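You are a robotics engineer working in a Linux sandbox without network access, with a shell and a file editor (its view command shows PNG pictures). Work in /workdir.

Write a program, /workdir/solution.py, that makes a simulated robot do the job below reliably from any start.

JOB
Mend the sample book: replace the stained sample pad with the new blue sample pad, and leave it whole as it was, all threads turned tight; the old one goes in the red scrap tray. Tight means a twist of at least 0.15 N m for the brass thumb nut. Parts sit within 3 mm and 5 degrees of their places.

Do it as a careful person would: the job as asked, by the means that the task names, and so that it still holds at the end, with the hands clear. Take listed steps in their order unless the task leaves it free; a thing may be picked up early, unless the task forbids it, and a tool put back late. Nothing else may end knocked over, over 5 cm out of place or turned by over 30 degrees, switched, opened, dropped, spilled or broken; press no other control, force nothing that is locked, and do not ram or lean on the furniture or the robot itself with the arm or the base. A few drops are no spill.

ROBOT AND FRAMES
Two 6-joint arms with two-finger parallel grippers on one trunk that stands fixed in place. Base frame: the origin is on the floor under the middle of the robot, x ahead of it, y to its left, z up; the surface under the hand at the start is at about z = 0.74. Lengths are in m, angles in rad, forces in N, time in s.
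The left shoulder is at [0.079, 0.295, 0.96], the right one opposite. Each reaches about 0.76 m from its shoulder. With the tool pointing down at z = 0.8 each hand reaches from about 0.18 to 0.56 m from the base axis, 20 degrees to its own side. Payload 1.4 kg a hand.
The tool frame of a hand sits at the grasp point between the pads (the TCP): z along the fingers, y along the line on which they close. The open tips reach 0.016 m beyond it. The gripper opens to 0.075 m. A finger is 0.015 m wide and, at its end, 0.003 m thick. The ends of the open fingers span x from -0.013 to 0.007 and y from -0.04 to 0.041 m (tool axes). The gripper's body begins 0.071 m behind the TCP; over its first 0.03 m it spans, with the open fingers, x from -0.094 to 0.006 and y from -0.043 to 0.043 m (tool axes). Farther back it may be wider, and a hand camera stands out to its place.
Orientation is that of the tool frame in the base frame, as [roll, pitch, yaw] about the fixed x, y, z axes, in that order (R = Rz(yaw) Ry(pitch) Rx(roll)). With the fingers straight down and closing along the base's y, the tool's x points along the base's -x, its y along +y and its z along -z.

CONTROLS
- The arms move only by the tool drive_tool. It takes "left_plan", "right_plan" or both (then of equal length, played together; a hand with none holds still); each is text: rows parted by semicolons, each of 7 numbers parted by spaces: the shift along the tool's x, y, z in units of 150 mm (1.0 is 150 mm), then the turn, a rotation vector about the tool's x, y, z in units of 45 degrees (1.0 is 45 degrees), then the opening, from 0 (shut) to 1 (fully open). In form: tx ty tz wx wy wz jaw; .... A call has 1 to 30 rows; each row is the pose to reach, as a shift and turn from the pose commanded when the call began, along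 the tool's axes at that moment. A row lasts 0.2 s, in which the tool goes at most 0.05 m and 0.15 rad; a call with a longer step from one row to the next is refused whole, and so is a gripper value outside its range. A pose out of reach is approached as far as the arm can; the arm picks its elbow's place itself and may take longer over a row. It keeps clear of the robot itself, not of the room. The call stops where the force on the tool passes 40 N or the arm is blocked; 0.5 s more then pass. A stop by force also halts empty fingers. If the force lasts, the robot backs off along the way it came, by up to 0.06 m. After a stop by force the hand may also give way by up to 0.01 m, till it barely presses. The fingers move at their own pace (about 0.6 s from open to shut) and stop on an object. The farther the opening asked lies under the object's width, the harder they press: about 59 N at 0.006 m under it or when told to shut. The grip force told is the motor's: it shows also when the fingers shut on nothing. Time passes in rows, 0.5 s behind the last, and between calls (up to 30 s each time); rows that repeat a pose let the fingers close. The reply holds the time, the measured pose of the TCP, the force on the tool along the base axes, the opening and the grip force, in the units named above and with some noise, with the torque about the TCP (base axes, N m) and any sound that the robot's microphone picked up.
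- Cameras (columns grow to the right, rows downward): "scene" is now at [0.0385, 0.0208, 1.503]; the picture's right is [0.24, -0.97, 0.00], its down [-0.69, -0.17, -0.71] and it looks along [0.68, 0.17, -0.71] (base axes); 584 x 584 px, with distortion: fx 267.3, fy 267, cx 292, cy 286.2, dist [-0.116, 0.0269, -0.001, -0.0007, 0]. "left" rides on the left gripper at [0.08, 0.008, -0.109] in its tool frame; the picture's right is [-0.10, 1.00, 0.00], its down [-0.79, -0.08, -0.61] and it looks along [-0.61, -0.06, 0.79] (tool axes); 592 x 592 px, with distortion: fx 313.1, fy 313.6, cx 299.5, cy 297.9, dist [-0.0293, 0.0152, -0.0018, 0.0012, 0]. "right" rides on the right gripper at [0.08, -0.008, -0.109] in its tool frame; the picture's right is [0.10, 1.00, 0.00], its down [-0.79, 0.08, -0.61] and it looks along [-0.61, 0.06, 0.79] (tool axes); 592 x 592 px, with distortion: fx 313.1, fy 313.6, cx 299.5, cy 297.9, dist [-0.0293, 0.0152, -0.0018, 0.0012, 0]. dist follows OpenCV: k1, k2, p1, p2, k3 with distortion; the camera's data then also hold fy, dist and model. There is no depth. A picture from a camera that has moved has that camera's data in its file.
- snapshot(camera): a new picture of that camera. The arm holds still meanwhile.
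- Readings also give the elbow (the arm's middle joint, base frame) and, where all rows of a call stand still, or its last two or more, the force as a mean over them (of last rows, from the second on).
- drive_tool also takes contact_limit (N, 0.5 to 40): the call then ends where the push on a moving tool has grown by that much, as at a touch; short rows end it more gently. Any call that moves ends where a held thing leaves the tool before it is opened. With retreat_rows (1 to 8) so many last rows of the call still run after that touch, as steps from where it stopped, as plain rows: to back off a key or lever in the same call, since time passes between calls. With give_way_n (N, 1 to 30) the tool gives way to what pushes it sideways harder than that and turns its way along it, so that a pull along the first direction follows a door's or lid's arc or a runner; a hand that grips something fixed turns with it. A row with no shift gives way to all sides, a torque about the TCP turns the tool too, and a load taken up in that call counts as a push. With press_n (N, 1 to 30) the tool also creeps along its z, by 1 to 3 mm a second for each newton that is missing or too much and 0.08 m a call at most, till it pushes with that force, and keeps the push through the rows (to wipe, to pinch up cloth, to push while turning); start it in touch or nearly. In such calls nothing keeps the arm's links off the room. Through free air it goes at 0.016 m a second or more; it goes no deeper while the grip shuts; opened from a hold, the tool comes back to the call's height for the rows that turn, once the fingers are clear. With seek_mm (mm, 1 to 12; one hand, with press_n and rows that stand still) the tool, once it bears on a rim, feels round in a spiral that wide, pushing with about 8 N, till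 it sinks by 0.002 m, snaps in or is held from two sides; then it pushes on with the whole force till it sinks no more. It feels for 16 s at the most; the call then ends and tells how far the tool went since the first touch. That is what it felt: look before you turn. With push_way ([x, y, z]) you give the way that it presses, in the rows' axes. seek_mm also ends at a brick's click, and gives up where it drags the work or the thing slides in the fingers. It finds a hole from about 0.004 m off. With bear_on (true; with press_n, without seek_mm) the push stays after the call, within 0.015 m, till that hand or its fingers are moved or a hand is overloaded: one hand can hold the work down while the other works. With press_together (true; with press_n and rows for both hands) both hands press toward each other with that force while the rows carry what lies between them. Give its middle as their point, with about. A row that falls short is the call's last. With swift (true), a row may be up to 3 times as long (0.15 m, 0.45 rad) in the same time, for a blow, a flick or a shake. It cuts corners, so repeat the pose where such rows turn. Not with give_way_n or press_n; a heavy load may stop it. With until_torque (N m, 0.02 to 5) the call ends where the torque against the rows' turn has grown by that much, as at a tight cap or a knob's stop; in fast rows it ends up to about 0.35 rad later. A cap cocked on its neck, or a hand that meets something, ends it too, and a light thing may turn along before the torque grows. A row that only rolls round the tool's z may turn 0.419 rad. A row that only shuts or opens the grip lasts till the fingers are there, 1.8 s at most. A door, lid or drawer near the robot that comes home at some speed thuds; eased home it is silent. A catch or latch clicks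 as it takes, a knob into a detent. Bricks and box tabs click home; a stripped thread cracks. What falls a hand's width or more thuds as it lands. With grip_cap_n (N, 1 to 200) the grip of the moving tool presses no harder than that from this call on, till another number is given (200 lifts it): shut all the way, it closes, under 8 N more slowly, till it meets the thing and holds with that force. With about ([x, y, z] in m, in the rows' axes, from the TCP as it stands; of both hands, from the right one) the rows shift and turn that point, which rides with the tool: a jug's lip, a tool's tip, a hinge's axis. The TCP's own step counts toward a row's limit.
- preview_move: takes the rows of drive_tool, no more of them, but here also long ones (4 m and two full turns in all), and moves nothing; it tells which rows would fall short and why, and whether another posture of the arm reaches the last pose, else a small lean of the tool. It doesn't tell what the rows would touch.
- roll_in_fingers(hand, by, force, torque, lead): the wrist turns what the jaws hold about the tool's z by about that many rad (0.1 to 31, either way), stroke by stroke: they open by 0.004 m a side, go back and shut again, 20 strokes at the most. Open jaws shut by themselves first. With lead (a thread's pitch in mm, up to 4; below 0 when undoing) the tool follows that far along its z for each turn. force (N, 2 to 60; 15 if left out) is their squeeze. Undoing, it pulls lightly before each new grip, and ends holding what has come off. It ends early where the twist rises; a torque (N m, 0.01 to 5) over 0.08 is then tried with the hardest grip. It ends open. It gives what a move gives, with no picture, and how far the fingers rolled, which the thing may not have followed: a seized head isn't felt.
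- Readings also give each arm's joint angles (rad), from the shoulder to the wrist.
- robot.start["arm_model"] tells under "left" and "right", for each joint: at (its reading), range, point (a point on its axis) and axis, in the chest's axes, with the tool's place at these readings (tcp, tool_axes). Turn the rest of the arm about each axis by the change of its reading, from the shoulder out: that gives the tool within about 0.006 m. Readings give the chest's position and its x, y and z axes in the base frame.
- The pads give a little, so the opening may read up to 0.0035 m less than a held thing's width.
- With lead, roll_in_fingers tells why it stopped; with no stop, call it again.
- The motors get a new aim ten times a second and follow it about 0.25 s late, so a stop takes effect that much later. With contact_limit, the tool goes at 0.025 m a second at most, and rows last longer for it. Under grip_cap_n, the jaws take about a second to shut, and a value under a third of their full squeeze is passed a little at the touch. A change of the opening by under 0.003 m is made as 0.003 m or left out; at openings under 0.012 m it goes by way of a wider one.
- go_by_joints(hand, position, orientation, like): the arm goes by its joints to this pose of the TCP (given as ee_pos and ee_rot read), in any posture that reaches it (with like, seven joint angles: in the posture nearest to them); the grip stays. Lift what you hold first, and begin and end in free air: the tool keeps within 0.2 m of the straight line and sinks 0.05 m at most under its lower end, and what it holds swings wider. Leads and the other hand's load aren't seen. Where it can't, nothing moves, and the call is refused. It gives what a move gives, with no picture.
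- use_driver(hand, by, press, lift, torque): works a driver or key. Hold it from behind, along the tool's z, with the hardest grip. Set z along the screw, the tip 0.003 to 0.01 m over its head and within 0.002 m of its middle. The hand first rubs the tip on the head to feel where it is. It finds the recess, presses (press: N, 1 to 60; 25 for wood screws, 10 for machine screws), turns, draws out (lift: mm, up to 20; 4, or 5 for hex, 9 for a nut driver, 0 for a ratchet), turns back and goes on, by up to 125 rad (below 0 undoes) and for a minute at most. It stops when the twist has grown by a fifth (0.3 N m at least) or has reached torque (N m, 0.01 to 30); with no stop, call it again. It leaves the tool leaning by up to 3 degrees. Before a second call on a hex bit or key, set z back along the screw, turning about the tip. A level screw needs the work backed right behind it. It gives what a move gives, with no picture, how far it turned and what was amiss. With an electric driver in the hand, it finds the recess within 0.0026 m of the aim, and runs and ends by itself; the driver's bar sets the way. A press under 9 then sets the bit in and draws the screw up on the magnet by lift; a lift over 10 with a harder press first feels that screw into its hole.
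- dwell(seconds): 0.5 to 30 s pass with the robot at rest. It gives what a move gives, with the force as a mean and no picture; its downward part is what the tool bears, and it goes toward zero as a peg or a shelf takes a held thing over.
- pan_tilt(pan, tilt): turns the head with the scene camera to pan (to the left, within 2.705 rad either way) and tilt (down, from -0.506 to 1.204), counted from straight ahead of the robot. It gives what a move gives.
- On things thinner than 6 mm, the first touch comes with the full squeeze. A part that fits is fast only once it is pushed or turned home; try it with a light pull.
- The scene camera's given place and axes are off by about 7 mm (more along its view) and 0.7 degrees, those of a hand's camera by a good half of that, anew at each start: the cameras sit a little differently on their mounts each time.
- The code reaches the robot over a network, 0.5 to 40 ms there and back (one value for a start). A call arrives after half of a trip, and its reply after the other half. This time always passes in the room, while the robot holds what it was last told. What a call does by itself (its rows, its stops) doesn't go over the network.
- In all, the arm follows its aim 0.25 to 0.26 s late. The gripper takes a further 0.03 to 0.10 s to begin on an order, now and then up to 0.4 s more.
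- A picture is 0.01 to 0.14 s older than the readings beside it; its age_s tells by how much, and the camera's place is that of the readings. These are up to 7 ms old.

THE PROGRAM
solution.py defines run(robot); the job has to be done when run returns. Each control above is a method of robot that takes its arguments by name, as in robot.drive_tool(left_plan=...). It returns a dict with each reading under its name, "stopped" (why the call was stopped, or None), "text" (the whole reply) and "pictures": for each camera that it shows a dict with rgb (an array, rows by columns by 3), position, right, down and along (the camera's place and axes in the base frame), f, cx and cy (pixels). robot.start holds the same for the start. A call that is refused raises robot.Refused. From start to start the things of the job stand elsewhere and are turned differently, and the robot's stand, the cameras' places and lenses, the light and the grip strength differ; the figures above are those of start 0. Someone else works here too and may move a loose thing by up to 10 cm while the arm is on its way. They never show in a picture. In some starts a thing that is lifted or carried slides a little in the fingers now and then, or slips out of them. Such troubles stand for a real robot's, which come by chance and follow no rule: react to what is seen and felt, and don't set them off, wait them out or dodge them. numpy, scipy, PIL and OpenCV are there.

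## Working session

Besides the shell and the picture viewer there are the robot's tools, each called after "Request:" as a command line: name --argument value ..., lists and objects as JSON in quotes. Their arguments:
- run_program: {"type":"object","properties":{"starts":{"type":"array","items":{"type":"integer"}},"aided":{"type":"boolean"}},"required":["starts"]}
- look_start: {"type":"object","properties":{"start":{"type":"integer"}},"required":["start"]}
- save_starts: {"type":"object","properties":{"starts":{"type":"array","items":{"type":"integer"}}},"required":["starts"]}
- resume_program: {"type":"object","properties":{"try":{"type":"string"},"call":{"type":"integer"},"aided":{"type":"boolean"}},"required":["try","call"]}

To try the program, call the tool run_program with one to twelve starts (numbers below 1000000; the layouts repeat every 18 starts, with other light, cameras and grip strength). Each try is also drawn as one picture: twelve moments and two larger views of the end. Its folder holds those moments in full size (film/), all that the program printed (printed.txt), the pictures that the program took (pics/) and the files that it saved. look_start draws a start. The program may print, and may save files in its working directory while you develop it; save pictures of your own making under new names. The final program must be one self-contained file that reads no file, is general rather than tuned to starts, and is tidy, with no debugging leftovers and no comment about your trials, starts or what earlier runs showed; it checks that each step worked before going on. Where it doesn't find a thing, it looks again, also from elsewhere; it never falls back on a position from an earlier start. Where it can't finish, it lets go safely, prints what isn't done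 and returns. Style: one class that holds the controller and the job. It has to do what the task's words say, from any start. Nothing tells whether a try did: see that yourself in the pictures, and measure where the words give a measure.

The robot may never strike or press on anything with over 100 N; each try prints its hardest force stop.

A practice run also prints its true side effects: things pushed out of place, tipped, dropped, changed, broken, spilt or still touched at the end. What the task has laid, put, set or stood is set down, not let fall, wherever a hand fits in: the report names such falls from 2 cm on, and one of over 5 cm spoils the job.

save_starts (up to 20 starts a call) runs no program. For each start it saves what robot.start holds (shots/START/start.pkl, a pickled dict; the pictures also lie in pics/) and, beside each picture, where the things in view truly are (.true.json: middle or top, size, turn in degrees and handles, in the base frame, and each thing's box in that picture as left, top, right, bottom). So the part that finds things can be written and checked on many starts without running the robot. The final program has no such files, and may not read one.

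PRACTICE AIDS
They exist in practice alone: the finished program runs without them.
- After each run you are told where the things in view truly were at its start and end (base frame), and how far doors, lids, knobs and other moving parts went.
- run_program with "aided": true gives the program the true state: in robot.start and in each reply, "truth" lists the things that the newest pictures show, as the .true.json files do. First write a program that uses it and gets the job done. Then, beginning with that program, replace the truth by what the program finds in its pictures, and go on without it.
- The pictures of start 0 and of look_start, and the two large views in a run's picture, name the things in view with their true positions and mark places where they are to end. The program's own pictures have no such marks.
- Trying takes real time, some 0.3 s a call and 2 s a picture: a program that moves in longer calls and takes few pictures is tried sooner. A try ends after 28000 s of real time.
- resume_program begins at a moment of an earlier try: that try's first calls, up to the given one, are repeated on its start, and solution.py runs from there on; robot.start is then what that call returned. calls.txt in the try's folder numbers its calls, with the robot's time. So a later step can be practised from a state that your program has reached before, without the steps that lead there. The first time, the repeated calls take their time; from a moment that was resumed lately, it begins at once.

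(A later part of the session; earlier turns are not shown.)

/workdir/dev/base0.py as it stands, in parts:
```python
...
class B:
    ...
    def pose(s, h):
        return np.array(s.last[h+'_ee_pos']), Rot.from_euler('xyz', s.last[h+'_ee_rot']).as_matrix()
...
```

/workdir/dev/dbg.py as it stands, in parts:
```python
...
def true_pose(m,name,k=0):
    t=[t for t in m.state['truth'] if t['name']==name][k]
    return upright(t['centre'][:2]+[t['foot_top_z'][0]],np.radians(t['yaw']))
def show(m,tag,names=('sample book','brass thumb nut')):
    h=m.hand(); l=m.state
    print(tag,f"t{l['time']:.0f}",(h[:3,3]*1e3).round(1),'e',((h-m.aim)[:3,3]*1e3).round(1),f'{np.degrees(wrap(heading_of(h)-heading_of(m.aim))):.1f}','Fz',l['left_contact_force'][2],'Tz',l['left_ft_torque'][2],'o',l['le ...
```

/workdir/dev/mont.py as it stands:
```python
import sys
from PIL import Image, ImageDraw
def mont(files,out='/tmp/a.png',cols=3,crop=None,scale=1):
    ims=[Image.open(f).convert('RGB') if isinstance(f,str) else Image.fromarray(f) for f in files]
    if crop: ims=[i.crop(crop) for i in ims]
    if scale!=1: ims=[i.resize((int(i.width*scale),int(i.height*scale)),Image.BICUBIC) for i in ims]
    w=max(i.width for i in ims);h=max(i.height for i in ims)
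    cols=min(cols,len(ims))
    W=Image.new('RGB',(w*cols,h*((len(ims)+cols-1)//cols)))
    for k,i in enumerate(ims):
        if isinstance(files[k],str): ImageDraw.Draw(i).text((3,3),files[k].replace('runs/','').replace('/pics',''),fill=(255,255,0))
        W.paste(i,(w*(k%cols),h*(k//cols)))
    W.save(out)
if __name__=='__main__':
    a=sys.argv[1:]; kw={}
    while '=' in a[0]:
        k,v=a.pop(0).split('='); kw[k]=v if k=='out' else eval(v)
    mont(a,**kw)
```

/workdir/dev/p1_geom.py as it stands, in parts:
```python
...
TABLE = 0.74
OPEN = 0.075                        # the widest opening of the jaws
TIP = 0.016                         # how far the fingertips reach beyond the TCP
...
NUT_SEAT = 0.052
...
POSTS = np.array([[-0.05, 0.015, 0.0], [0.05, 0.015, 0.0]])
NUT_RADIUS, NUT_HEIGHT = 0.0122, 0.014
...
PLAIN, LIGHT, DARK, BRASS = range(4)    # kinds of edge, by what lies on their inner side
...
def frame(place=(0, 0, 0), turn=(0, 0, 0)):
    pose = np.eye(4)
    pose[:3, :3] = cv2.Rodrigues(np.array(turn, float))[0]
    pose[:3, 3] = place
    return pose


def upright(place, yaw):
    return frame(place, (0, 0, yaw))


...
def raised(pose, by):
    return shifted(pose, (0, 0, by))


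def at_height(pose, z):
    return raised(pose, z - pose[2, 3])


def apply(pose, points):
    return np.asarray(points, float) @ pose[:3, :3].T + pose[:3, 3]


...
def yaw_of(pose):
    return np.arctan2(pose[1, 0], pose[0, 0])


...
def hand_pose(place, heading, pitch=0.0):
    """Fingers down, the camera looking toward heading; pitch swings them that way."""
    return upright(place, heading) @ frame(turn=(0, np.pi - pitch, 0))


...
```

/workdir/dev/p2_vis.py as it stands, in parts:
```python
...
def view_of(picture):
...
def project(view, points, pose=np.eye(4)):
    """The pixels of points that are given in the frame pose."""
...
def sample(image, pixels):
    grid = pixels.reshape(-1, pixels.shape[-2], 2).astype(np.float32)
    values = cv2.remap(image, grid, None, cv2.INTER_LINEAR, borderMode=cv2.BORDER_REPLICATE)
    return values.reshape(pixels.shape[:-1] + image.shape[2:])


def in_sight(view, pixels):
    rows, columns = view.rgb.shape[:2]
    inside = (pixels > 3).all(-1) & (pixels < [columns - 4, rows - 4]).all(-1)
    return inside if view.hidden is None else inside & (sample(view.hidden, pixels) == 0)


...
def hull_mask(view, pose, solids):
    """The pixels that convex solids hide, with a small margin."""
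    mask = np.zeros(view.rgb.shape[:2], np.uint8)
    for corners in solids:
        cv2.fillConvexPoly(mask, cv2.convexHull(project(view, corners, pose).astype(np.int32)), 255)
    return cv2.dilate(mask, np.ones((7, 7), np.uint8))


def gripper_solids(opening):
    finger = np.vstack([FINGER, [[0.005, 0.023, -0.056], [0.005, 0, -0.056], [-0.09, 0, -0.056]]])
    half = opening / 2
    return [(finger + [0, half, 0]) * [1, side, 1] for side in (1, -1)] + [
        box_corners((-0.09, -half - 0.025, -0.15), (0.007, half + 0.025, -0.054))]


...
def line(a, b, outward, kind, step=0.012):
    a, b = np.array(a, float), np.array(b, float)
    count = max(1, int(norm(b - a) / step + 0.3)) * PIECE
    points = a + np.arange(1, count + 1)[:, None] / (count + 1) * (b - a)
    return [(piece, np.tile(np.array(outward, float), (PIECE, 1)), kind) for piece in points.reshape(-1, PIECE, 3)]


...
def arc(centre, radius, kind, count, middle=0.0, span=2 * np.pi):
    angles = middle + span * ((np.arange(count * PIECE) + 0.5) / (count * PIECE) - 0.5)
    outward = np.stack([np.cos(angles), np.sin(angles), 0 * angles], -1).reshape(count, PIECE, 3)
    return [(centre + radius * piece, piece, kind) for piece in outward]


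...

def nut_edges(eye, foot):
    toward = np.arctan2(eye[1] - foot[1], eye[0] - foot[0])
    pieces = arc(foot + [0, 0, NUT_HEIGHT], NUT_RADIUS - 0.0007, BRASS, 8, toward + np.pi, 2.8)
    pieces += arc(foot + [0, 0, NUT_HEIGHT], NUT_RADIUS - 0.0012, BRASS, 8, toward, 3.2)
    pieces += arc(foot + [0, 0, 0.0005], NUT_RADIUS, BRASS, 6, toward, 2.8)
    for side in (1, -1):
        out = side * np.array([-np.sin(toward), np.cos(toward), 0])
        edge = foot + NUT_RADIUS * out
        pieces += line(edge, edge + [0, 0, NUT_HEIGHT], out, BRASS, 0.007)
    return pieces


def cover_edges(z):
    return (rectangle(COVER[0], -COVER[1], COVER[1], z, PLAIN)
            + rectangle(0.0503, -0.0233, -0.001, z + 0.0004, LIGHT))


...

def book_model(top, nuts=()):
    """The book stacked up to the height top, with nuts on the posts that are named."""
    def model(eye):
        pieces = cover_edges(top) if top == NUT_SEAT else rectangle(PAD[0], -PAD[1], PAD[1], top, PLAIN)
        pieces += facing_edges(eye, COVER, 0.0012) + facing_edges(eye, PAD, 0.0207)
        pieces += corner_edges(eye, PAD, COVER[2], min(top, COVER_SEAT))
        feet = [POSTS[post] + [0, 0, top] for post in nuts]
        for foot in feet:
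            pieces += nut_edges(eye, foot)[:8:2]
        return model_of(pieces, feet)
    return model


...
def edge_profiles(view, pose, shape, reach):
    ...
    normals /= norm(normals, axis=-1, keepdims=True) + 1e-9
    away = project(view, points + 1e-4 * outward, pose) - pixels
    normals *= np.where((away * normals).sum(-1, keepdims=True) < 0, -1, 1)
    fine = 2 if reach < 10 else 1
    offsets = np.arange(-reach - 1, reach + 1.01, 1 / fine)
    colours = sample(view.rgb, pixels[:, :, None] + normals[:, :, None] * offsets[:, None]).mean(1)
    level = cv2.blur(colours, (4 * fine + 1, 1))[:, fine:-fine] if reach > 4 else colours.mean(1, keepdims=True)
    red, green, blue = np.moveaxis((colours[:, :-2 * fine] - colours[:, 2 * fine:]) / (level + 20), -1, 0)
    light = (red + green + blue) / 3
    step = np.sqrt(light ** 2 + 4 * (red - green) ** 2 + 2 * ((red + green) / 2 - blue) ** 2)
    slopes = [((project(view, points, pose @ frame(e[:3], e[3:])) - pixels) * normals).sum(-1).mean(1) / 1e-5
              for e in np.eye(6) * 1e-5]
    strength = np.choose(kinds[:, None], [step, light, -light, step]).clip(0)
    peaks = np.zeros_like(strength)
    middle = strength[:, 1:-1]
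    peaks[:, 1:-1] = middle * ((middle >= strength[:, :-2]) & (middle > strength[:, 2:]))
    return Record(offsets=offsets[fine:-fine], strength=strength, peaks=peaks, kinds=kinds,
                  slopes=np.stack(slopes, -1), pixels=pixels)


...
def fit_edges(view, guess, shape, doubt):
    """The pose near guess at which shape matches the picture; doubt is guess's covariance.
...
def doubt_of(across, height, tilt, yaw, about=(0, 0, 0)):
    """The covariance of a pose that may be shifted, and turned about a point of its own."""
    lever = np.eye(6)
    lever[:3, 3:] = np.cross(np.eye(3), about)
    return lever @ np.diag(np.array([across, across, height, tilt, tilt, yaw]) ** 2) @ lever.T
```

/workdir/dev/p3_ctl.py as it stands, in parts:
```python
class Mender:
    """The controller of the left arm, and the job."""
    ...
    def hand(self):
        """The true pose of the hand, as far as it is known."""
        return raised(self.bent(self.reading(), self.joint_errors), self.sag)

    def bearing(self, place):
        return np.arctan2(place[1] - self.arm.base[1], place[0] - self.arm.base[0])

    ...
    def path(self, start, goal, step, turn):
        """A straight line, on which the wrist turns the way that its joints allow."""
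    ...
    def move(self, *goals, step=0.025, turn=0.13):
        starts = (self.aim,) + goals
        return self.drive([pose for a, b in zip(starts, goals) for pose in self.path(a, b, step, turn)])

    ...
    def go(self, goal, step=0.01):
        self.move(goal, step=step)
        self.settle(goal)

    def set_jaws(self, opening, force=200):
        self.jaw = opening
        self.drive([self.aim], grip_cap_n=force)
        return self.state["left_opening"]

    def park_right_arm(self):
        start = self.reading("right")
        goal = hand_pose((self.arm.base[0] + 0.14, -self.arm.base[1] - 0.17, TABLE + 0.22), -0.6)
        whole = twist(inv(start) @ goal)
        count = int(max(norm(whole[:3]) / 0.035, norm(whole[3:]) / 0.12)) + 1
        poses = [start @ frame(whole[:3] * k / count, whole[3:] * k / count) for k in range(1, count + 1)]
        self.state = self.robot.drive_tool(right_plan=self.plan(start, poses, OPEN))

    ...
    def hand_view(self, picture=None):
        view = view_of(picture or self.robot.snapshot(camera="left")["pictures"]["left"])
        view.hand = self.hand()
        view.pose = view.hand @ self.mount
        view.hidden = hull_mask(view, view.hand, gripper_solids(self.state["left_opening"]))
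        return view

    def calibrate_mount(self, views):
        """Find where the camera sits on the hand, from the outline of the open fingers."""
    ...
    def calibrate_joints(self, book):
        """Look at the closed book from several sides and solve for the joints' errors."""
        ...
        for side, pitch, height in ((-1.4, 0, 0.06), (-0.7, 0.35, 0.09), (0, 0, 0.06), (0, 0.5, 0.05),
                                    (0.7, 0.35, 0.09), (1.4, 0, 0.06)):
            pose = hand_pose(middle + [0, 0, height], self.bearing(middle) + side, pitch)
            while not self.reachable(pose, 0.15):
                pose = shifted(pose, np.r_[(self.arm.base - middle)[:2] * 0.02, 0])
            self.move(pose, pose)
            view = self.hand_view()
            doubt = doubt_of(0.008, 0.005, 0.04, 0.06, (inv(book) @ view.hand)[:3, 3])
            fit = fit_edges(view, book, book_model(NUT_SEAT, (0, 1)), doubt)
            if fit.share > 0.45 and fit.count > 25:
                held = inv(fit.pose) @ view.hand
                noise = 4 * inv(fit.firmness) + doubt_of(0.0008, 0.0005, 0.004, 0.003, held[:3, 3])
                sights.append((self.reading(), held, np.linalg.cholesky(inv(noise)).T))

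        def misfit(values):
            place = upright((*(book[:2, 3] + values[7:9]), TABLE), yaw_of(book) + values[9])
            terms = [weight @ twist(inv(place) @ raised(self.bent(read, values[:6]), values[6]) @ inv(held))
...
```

View /tmp/a.png

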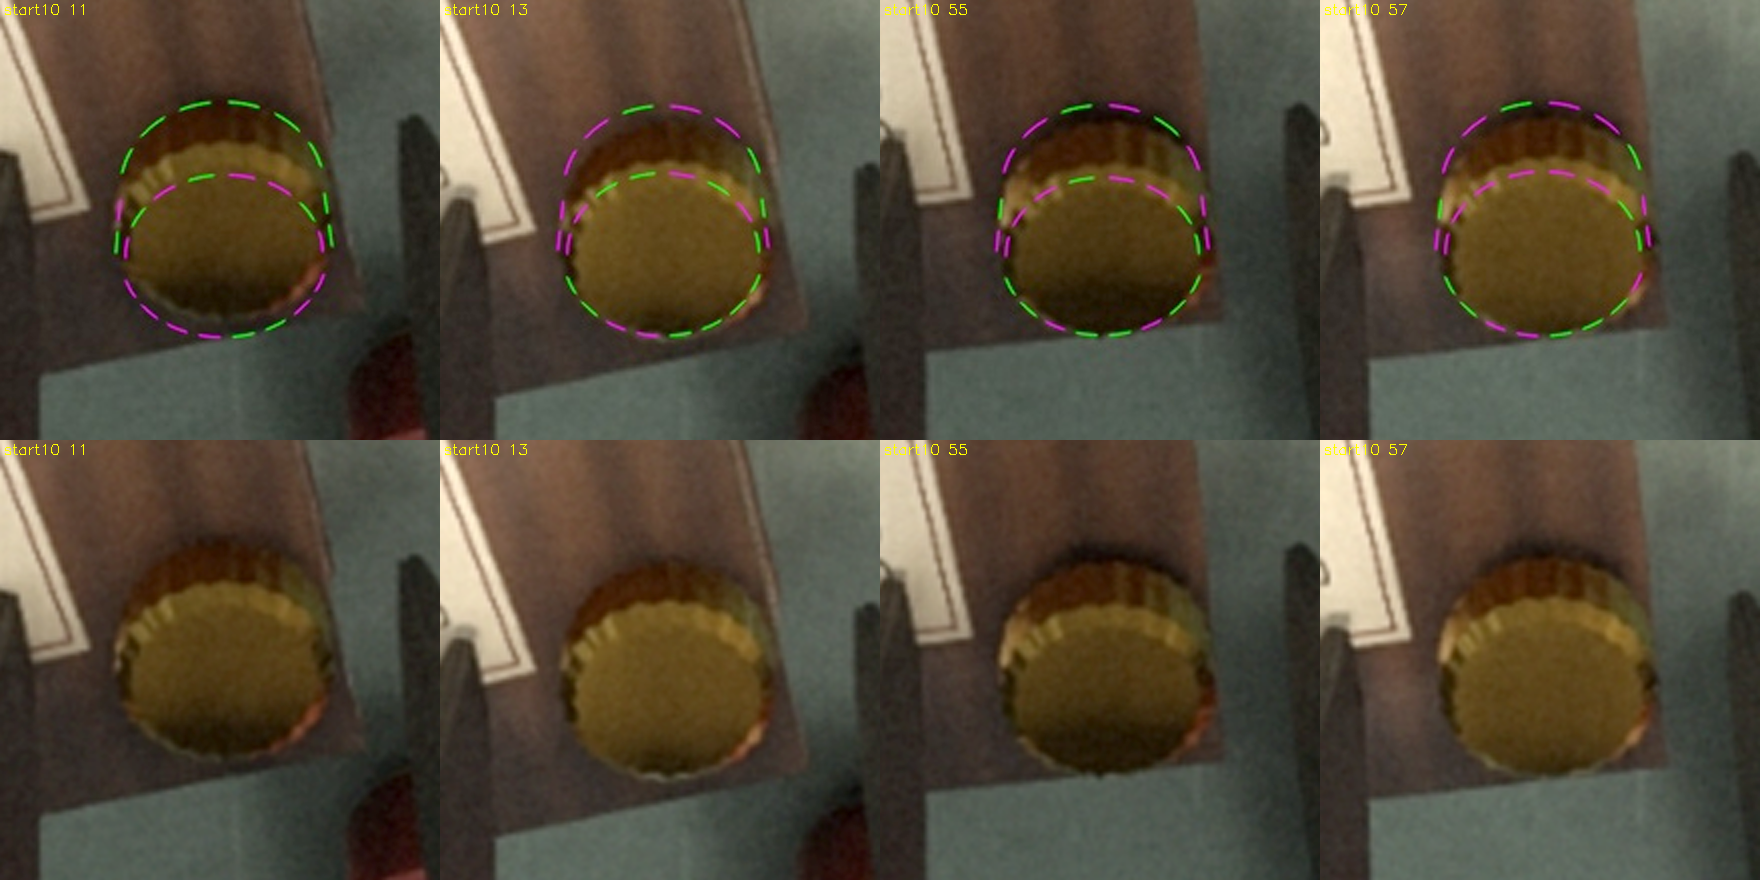

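```bash
cd /workdir; cat > dev/t7.py <<'EOF'
import sys,pickle,glob; sys.path.insert(0,'dev')
exec(open('dev/p1_geom.py').read()+open('dev/p2_vis.py').read())
np.set_printoptions(precision=2,suppress=True,linewidth=200)
K=pickle.load(open('/tmp/kin.pkl','rb')); rows={'far':[],'near':[],'inner':[]}
for s,(X,L,am) in K.items():
    for l,fn in zip(L,sorted(glob.glob(f'runs/007_start{s}/c*.pkl'))):
        v=view_of(pickle.load(open(fn,'rb'))['pictures']['left']); v.pose=np.eye(4); v.hidden=hull_mask(v,X,gripper_solids(.075))
        T=fit_edges(v,l[4],book_model(NUT_SEAT,(0,1)),doubt_of(.001,.001,.01,.01)).pose; eye=inv(T)[:3,3]
        for foot in POSTS+[0,0,NUT_SEAT]:
            tw=np.arctan2(*(eye-foot)[1::-1]); hd=norm((eye-foot)[:2]); cot=hd/(eye-foot)[2]
            if cot<.3: continue
            for name,mid,z in(('far',tw+np.pi,.012),('near',tw,.002),('inner',tw,.012)):
                for a in np.linspace(-1.3,1.3,9):
                    an=mid+a+np.linspace(-.15,.15,8); r=np.arange(.0095,.0150,.0001)
                    P=foot+[0,0,z]+r[:,None,None]*np.stack([np.cos(an),np.sin(an),0*an],-1); uv=project(v,P,T)
                    if not in_sight(v,uv).all(): continue
                    c=sample(v.rgb,uv).mean(1); g=(c[:-10]-c[10:])/(c.mean(0)+20)
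                    y=(g[:,0]+g[:,1])/2-g[:,2] if name!='inner' else g.mean(1)
                    if y.max()>.1: rows[name].append((np.cos(a)*cot*(1 if name=='far' else -1),r[5+y.argmax()]*1e3,y.max()))
for n,R in rows.items():
    R=np.array(R); s=least_squares(lambda p:p[0]+p[1]*R[:,0]-R[:,1],[12,0],loss='cauchy',f_scale=.3); print(n,len(R),'r, dz',s.x,'mad',np.median(abs(s.fun)),'strength',np.percentile(R[:,2],[10,50,90]))
EOF
python3 dev/t7.py
```

```text
far 1304 r, dz [12.43  1.29] mad 0.44432285815204065 strength [0.17 0.29 0.42]
near 1455 r, dz [11.69  1.45] mad 0.4361280624959889 strength [0.12 0.17 0.31]
inner 1518 r, dz [11.3   0.08] mad 0.4164112850976789 strength [0.28 0.6  0.99]
```

```bash
cd /workdir; python3 - <<'EOF'
s=open('dev/p2_vis.py').read()
a=s.index('def nut_edges'); b=s.index('def cover_edges')
s=s[:a]+'''def nut_edges(eye, foot):
    """The outline of a chamfered nut: far rim, near rim and flanks."""
    toward = np.arctan2(eye[1] - foot[1], eye[0] - foot[0])
    low, high = foot + [0, 0, 0.0034], foot + [0, 0, 0.0133]
    pieces = arc(high, 0.0124, BRASS, 7, toward + np.pi, 3.0) + arc(low, 0.0117, BRASS, 7, toward, 3.0)
    for side in (1, -1):
        out = side * np.array([-np.sin(toward), np.cos(toward), 0])
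        pieces += line(low + NUT_RADIUS * out, high + NUT_RADIUS * out, out, BRASS)
    return pieces


'''+s[b:]
s=s.replace("nut_edges(eye, foot)[:8:2]","nut_edges(eye, foot)[:7:2] if tight else []").replace("def book_model(top, nuts=()):","def book_model(top, nuts=(), tight=False):")
s=s.replace('''    light = (red + green + blue) / 3
    step = np.sqrt(light ** 2 + 4 * (red - green) ** 2 + 2 * ((red + green) / 2 - blue) ** 2)''','''    light, yellow = (red + green + blue) / 3, (red + green) / 2 - blue
    step = np.sqrt(light ** 2 + 4 * (red - green) ** 2 + 2 * yellow ** 2)''').replace("[step, light, -light, step]","[step, light, -light, 1.3 * yellow]")
open('dev/p2_vis.py','w').write(s)
s=open('dev/p3_ctl.py').read().replace("book_model(NUT_SEAT, (0, 1))","book_model(NUT_SEAT, (0, 1), True)"); open('dev/p3_ctl.py','w').write(s)
EOF
cat > dev/exp.py <<'EOF'
def run(robot):
    sys.stdout=open('log.txt','w',buffering=1)
    m=Mender(robot); book=true_pose(m,'sample book')
    m.calibrate_mount([m.hand_view(robot.start['pictures']['left'])])
    m.park_right_arm()
    book=m.calibrate_joints(book)
    for post in (1,0):
      nut=apply(book,POSTS[post]+[0,0,NUT_SEAT]); az=m.bearing(nut); home=nut.copy(); rise=0
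      m.jaw=.045; m.move(hand_pose(nut+[0,0,.05],az-1.7))
      for i in range(22):
        for k in range(3):
            v=m.hand_view()
            book=fit_edges(v,upright(book[:3,3],yaw_of(book)),book_model(NUT_SEAT,(0,1)),doubt_of(.004,.0015,.006,.04,(0,0,NUT_SEAT))).pose
            seat=apply(book,POSTS[post]+[0,0,NUT_SEAT])
            nut=fit_edges(v,frame(seat+[0,0,rise]),nut_model,doubt_of(.0003,.003,.002,.001)).pose[:3,3]
            r=((nut-seat)*1e3).round(1); nut=seat+[0,0,rise]
            g=hand_pose(nut+[0,0,TIP+.003],az-1.7)@frame((.003,0,0))
            if norm((g-v.hand)[:3,3])<.002: break
            m.go(g)
        m.set_jaws(0,30)
        back=np.r_[(home-nut)[:2]*.8,.0015]
        m.move(*[hand_pose(nut+[0,0,TIP+.003]+back*(a+1.7)/3.4,az+a)@frame((.003,0,0)) for a in np.linspace(-1.7,1.7,29)[1:]]); rise+=.0008*3.4/6.283
        g=m.hand(); a=m.aim; m.move(at_height(a,g[2,3]+.006)); show(m,f'{i} {r} up {(m.hand()-g)[2,3]*1e3:.1f}')
        if (m.hand()-g)[2,3]>.0018 and i>8: break
        m.move(at_height(a,g[2,3]-.001))
        m.set_jaws(.045)
        m.move(hand_pose(nut+back*.3+[0,0,TIP+.003],az-1.7)@frame((.003,0,0)))
      m.move(raised(m.aim,.02),step=.005); m.hand_view(); show(m,'up')
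      spot=np.array([.3,.3+.06*post,TABLE])
      m.move(hand_pose(spot+[0,0,.1],0)); m.hand_view(); m.move(hand_pose(spot+[0,0,.03],0)); m.move(hand_pose(spot+[0,0,.012],0),step=.003); show(m,'down'); m.hand_view()
      m.move(raised(m.hand(),-.001)); m.set_jaws(.045); m.move(hand_pose(spot+[0,0,.11],0)); m.hand_view(); show(m,'left')
    m.jaw=OPEN; m.move(hand_pose(book[:3,3]+[0,0,.1],yaw_of(book))); m.hand_view()
    st={k:v for k,v in vars(m).items() if k not in('robot','state')}; st['book']=book
    pickle.dump(st,open('state.pkl','wb')); m.move(m.aim)
EOF
cat > dev/mk.sh <<'EOF'
cd /workdir; cat dev/p1_geom.py dev/p2_vis.py dev/p3_ctl.py dev/dbg.py dev/exp.py > solution.py
EOF
sh dev/mk.sh
```

```text
(no output)
```

Request:
run_program --starts '[10]' --aided true

```text
start 10: the program ran to its end; ended at 804 s after 614 calls; force stops 0; side effects: none; picture: runs/010_start10/film.png
truly, at the start (base frame, m): sample book middle [0.421, 0.186, 0.77], turned -100.0 degrees; red sample pad middle [0.421, 0.186, 0.754], turned -100.0 degrees; green sample pad middle [0.421, 0.186, 0.766], turned -100.0 degrees; blue sample pad middle [0.588, 0.508, 0.758], turned -109.0 degrees; front cover middle [0.421, 0.186, 0.788], turned -100.0 degrees; brass thumb nut middle [0.446, 0.232, 0.799], turned -100.0 degrees; brass thumb nut middle [0.428, 0.134, 0.799], turned -100.0 degrees; stained sample pad middle [0.421, 0.186, 0.778], turned -100.0 degrees; scrap tray top [0.481, -0.068, 0.744], turned -100.0 degrees; red scrap tray middle [0.481, -0.068, 0.755], turned -100.0 degrees; spare pad board middle [0.569, 0.51, 0.746], turned -92.0 degrees
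truly, at the end (base frame, m): sample book middle [0.462, 0.198, 0.77], turned -18.0 degrees; red sample pad middle [0.463, 0.198, 0.754], turned -19.0 degrees; green sample pad middle [0.463, 0.198, 0.766], turned -19.0 degrees; front cover middle [0.462, 0.199, 0.788], turned -18.0 degrees; brass thumb nut middle [0.42, 0.229, 0.8], turned 111.0 degrees; brass thumb nut middle [0.515, 0.197, 0.804], turned 27.0 degrees; stained sample pad middle [0.463, 0.198, 0.778], turned -18.0 degrees; scrap tray top [0.481, -0.068, 0.744], turned -100.0 degrees; red scrap tray middle [0.481, -0.068, 0.755], turned -100.0 degrees; sample book leaflet middle [0.779, 0.123, 0.873], turned -104.0 degrees
```

```bash
cd /workdir; cat runs/010_start10/log.txt | grep -v '  fit' | sed 's/brass //g; s/ t[0-9]* \[[^]]*\]//' | cut -c1-190; tail -2 runs/010_start10/calls.txt; python3 dev/mont.py cols=4 'crop=(80,20,520,460)' $(ls runs/010_start10/pics/*_left.png | sort -V| tail -5 | sed 2d)
```

```text
calib 6 [ 0.01 -1.17  1.28 -1.32  0.27  0.98] [ 0.0001  0.0028  0.0001 -0.0037] 18.256964529856035
0 [ 0.4 -0.5 -2.2] up 0.1 e [-1.2  2.1 -5.9] -0.4 Fz -2.2 Tz 0.0 o 0.0235 30.6   sampl [420, 184, 770] -101 0 | [445, 230, 799] -101 0 | [426, 132, 799] 90 0
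1 [ 0.3 -0.6 -1.8] up 0.1 e [-1.3  1.4 -5.9] -0.8 Fz -2.1 Tz -0.07 o 0.024 31.3   sampl [420, 184, 770] -101 0 | [445, 230, 799] -101 0 | [426, 132, 800] -76 0
2 [ 0.4 -0.5 -1.3] up -0.2 e [-1.9  1.7 -6.2] -0.6 Fz -2.4 Tz -0.06 o 0.0235 26.4   sampl [419, 184, 770] -101 0 | [445, 230, 799] -101 0 | [426, 132, 800] 118 0
3 [ 0.5 -0.5 -0.9] up -0.1 e [-3.4  1.9 -6.1] -0.7 Fz -1.7 Tz -0.08 o 0.024 31.0   sampl [418, 184, 770] -102 1 | [444, 229, 799] -102 1 | [424, 132, 801] -49 1
4 [ 0.3 -0.5 -0.6] up 0.4 e [-3.   1.7 -5.6] -0.6 Fz -1.5 Tz -0.04 o 0.0235 26.3   sampl [418, 184, 770] -102 0 | [443, 229, 799] -102 0 | [423, 131, 801] 146 0
5 [ 0.4 -0.5 -0.1] up 0.2 e [-3.6  1.3 -5.8] -0.7 Fz -1.9 Tz -0.03 o 0.024 26.4   sampl [417, 184, 770] -102 0 | [443, 229, 799] -102 0 | [422, 131, 801] -21 0
6 [ 0.5 -0.5  0.2] up 0.3 e [-3.3  0.5 -5.7] -0.4 Fz -2.3 Tz -0.08 o 0.0235 30.6   sampl [417, 183, 770] -102 0 | [443, 229, 799] -102 0 | [423, 131, 802] 175 0
7 [ 0.3 -0.5  0.7] up -0.0 e [-2.8  1.8 -6. ] -0.7 Fz -2.8 Tz -0.03 o 0.0238 31.4   sampl [417, 183, 770] -101 0 | [443, 228, 799] -101 0 | [423, 130, 802] 8 0
8 [ 0.6 -0.6  1.2] up 0.6 e [-3.7  0.5 -5.4] -0.5 Fz -2.8 Tz -0.07 o 0.0235 31.2   sampl [417, 182, 770] -102 0 | [443, 228, 799] -102 0 | [422, 130, 803] -157 0
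9 [ 0.5 -0.4  1.7] up 0.6 e [-3.8 -0.2 -5.4] -0.8 Fz -3.4 Tz -0.01 o 0.0238 31.0   sampl [416, 182, 770] -102 0 | [442, 227, 799] -102 0 | [422, 129, 803] 36 0
10 [ 0.6 -0.6  2.4] up 0.9 e [-3.9  0.4 -5.1] -0.5 Fz -2.4 Tz -0.02 o 0.0235 31.5   sampl [417, 181, 770] -102 0 | [442, 227, 799] -101 0 | [422, 129, 804] -129 0
11 [ 0.8 -0.5  2.9] up 0.6 e [-4.6  1.1 -5.4] -0.7 Fz -1.4 Tz -0.05 o 0.0235 31.4   sampl [416, 182, 770] -102 0 | [442, 227, 799] -102 0 | [421, 130, 804] 65 1
12 [ 0.3 -0.3  2.9] up 0.5 e [-4.5 -0.2 -5.5] -0.2 Fz -1.8 Tz 0.0 o 0.0238 30.6   sampl [416, 182, 770] -102 0 | [442, 227, 799] -102 0 | [421, 129, 804] -102 1
13 [ 0.1 -0.1  4.3] up 0.5 e [-4.9 -0.4 -5.5] -0.5 Fz -3.7 Tz -0.06 o 0.0235 26.2   sampl [416, 181, 770] -102 0 | [442, 227, 799] -102 0 | [421, 129, 804] 91 1
14 [ 0.4 -0.4  4.5] up 0.2 e [-5.2 -0.2 -5.8] -0.7 Fz -0.8 Tz -0.03 o 0.024 25.9   sampl [415, 182, 770] -102 0 | [441, 227, 799] -102 0 | [420, 129, 804] -76 1
15 [ 0.5 -0.3  3.7] up 0.8 e [-4.2  0.8 -5.2] -0.4 Fz -1.0 Tz -0.05 o 0.0235 26.2   sampl [415, 181, 770] -102 0 | [442, 227, 799] -102 0 | [421, 129, 804] 118 1
16 [ 0.5 -0.4  3.5] up 0.6 e [-4.7 -0.3 -5.4] -0.6 Fz -1.9 Tz -0.06 o 0.024 26.0   sampl [415, 181, 770] -102 0 | [442, 227, 799] -102 0 | [421, 129, 804] -48 1
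17 [ 0.2 -0.2  3.9] up 0.7 e [-4.  -0.4 -5.3] -0.5 Fz -1.8 Tz -0.02 o 0.0235 25.5   sampl [416, 181, 770] -102 0 | [442, 226, 799] -102 0 | [421, 128, 804] 148 0
18 [ 0.4 -0.3  3.9] up 0.5 e [-4.4  1.1 -5.5] -0.3 Fz -2.3 Tz 0.01 o 0.024 26.2   sampl [415, 181, 770] -102 0 | [441, 226, 799] -102 0 | [420, 128, 804] -19 1
19 [ 0.5 -0.4  4.2] up 0.6 e [-4.8 -1.4 -5.4] -0.5 Fz -1.9 Tz -0.03 o 0.0232 31.0   sampl [415, 181, 770] -102 0 | [442, 226, 799] -102 0 | [421, 128, 804] 176 1
20 [ 0.4 -0.2  3.1] up 0.6 e [-4.4 -1.  -5.4] -0.7 Fz -1.3 Tz -0.06 o 0.0238 31.5   sampl [416, 180, 770] -102 0 | [442, 226, 799] -102 0 | [421, 128, 804] 9 1
21 [ 0.4 -0.2  3.1] up 0.6 e [-5.1 -1.3 -5.4] -0.9 Fz -1.8 Tz -0.07 o 0.0235 26.0   sampl [415, 180, 770] -102 0 | [442, 226, 799] -102 0 | [421, 128, 804] -156 1
up e [-1.   1.1 -5.9] 0.2 Fz -1.4 Tz 0.02 o 0.0455 0.1   sampl [415, 180, 770] -102 0 | [442, 226, 799] -102 0 | [420, 128, 804] -156 0
down e [-0.5  1.1  4.7] -0.0 Fz 8.0 Tz -0.03 o 0.0455 0.0   sampl [415, 180, 770] -102 0 | [442, 226, 799] -102 0 | [420, 128, 804] -156 0
left e [-0.8  1.5 -5.6] 0.1 Fz -2.1 Tz 0.03 o 0.0455 0.0   sampl [415, 180, 770] -102 0 | [442, 226, 799] -102 0 | [420, 128, 804] -156 0
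0 [ 0.8 -0.2 -1.4] up 0.2 e [-2.9  1.2 -5.8] -0.3 Fz -2.2 Tz -0.06 o 0.0238 31.3   sampl [463, 178, 770] -42 0 | [437, 224, 799] 93 0 | [511, 156, 804] -96 0
1 [-0.   0.1 -1.8] up -0.1 e [-2.6  0.2 -6.1] -0.4 Fz -1.1 Tz -0.08 o 0.0235 31.0   sampl [465, 174, 770] -42 0 | [439, 220, 800] -77 0 | [513, 153, 804] -95 0
2 [-0.  -0.   1.6] up -0.4 e [ 1.4  1.3 -6.4] -0.2 Fz -2.3 Tz -0.07 o 0.021 26.3   sampl [475, 163, 770] -38 0 | [446, 206, 800] 115 0 | [525, 145, 804] -91 0
3 [ 0.  -0.   2.1] up 3.1 e [ 2.9 -8.  -2.9] -0.2 Fz -1.5 Tz -0.02 o 0.0 0.1   sampl [473, 181, 770] -40 0 | [445, 226, 800] 112 0 | [521, 162, 804] -93 0
4 [ 0.  -0.   1.5] up 3.5 e [ 3.1 -5.5 -2.5] -0.3 Fz 0.0 Tz -0.05 o 0.0 14.9   sampl [470, 184, 770] -39 0 | [441, 227, 800] 84 0 | [519, 165, 804] -92 0
5 [ 0.   0.  -0.5] up 0.2 e [-0.3 -2.1 -5.8] -0.3 Fz -0.8 Tz -0.03 o 0.0 15.1   sampl [463, 188, 770] -36 0 | [432, 230, 800] 94 0 | [513, 171, 804] -62 0
6 [0.  0.  2.3] up 8.5 e [ 4.1 -1.   2.5] -0.3 Fz 1.0 Tz -0.02 o 0.0 28.7   sampl [456, 188, 770] -33 0 | [423, 229, 800] 98 0 | [507, 174, 804] 5 0
7 [-0.   0.   0.4] up 1.9 e [-1.7 -1.1 -4.1] -0.3 Fz 0.3 Tz 0.06 o 0.0 41.1   sampl [453, 192, 770] -27 0 | [416, 230, 800] 104 0 | [505, 184, 804] 165 0
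8 [0.  0.  1.9] up 1.4 e [-2.2 -0.9 -4.6] -0.2 Fz 0.0 Tz -0.06 o 0.0 25.1   sampl [467, 186, 770] -28 0 | [430, 224, 800] 102 0 | [519, 177, 804] -126 0
9 [-0.   0.   2.6] up 2.2 e [-2.9 -1.7 -3.8] -0.5 Fz -3.7 Tz -0.06 o 0.0 40.9   sampl [462, 198, 770] -18 0 | [420, 229, 800] 111 0 | [515, 197, 804] 27 0
up e [-3.  -0.4 -5.5] -0.3 Fz -1.8 Tz 0.0 o 0.0 41.0   sampl [462, 198, 770] -18 0 | [420, 229, 800] 111 0 | [515, 197, 804] 27 0
down e [ 0.3 -1.5  4.5] 0.2 Fz 6.6 Tz 0.04 o 0.0 40.4   sampl [462, 198, 770] -18 0 | [420, 229, 800] 111 0 | [515, 197, 804] 27 0
left e [-3.9 -1.6 -4.4] -0.0 Fz -2.6 Tz 0.03 o 0.0452 0.0   sampl [462, 198, 770] -18 0 | [420, 229, 800] 111 0 | [515, 197, 804] 27 0
613 803.8 s snapshot
614 804.5 s drive_tool
```

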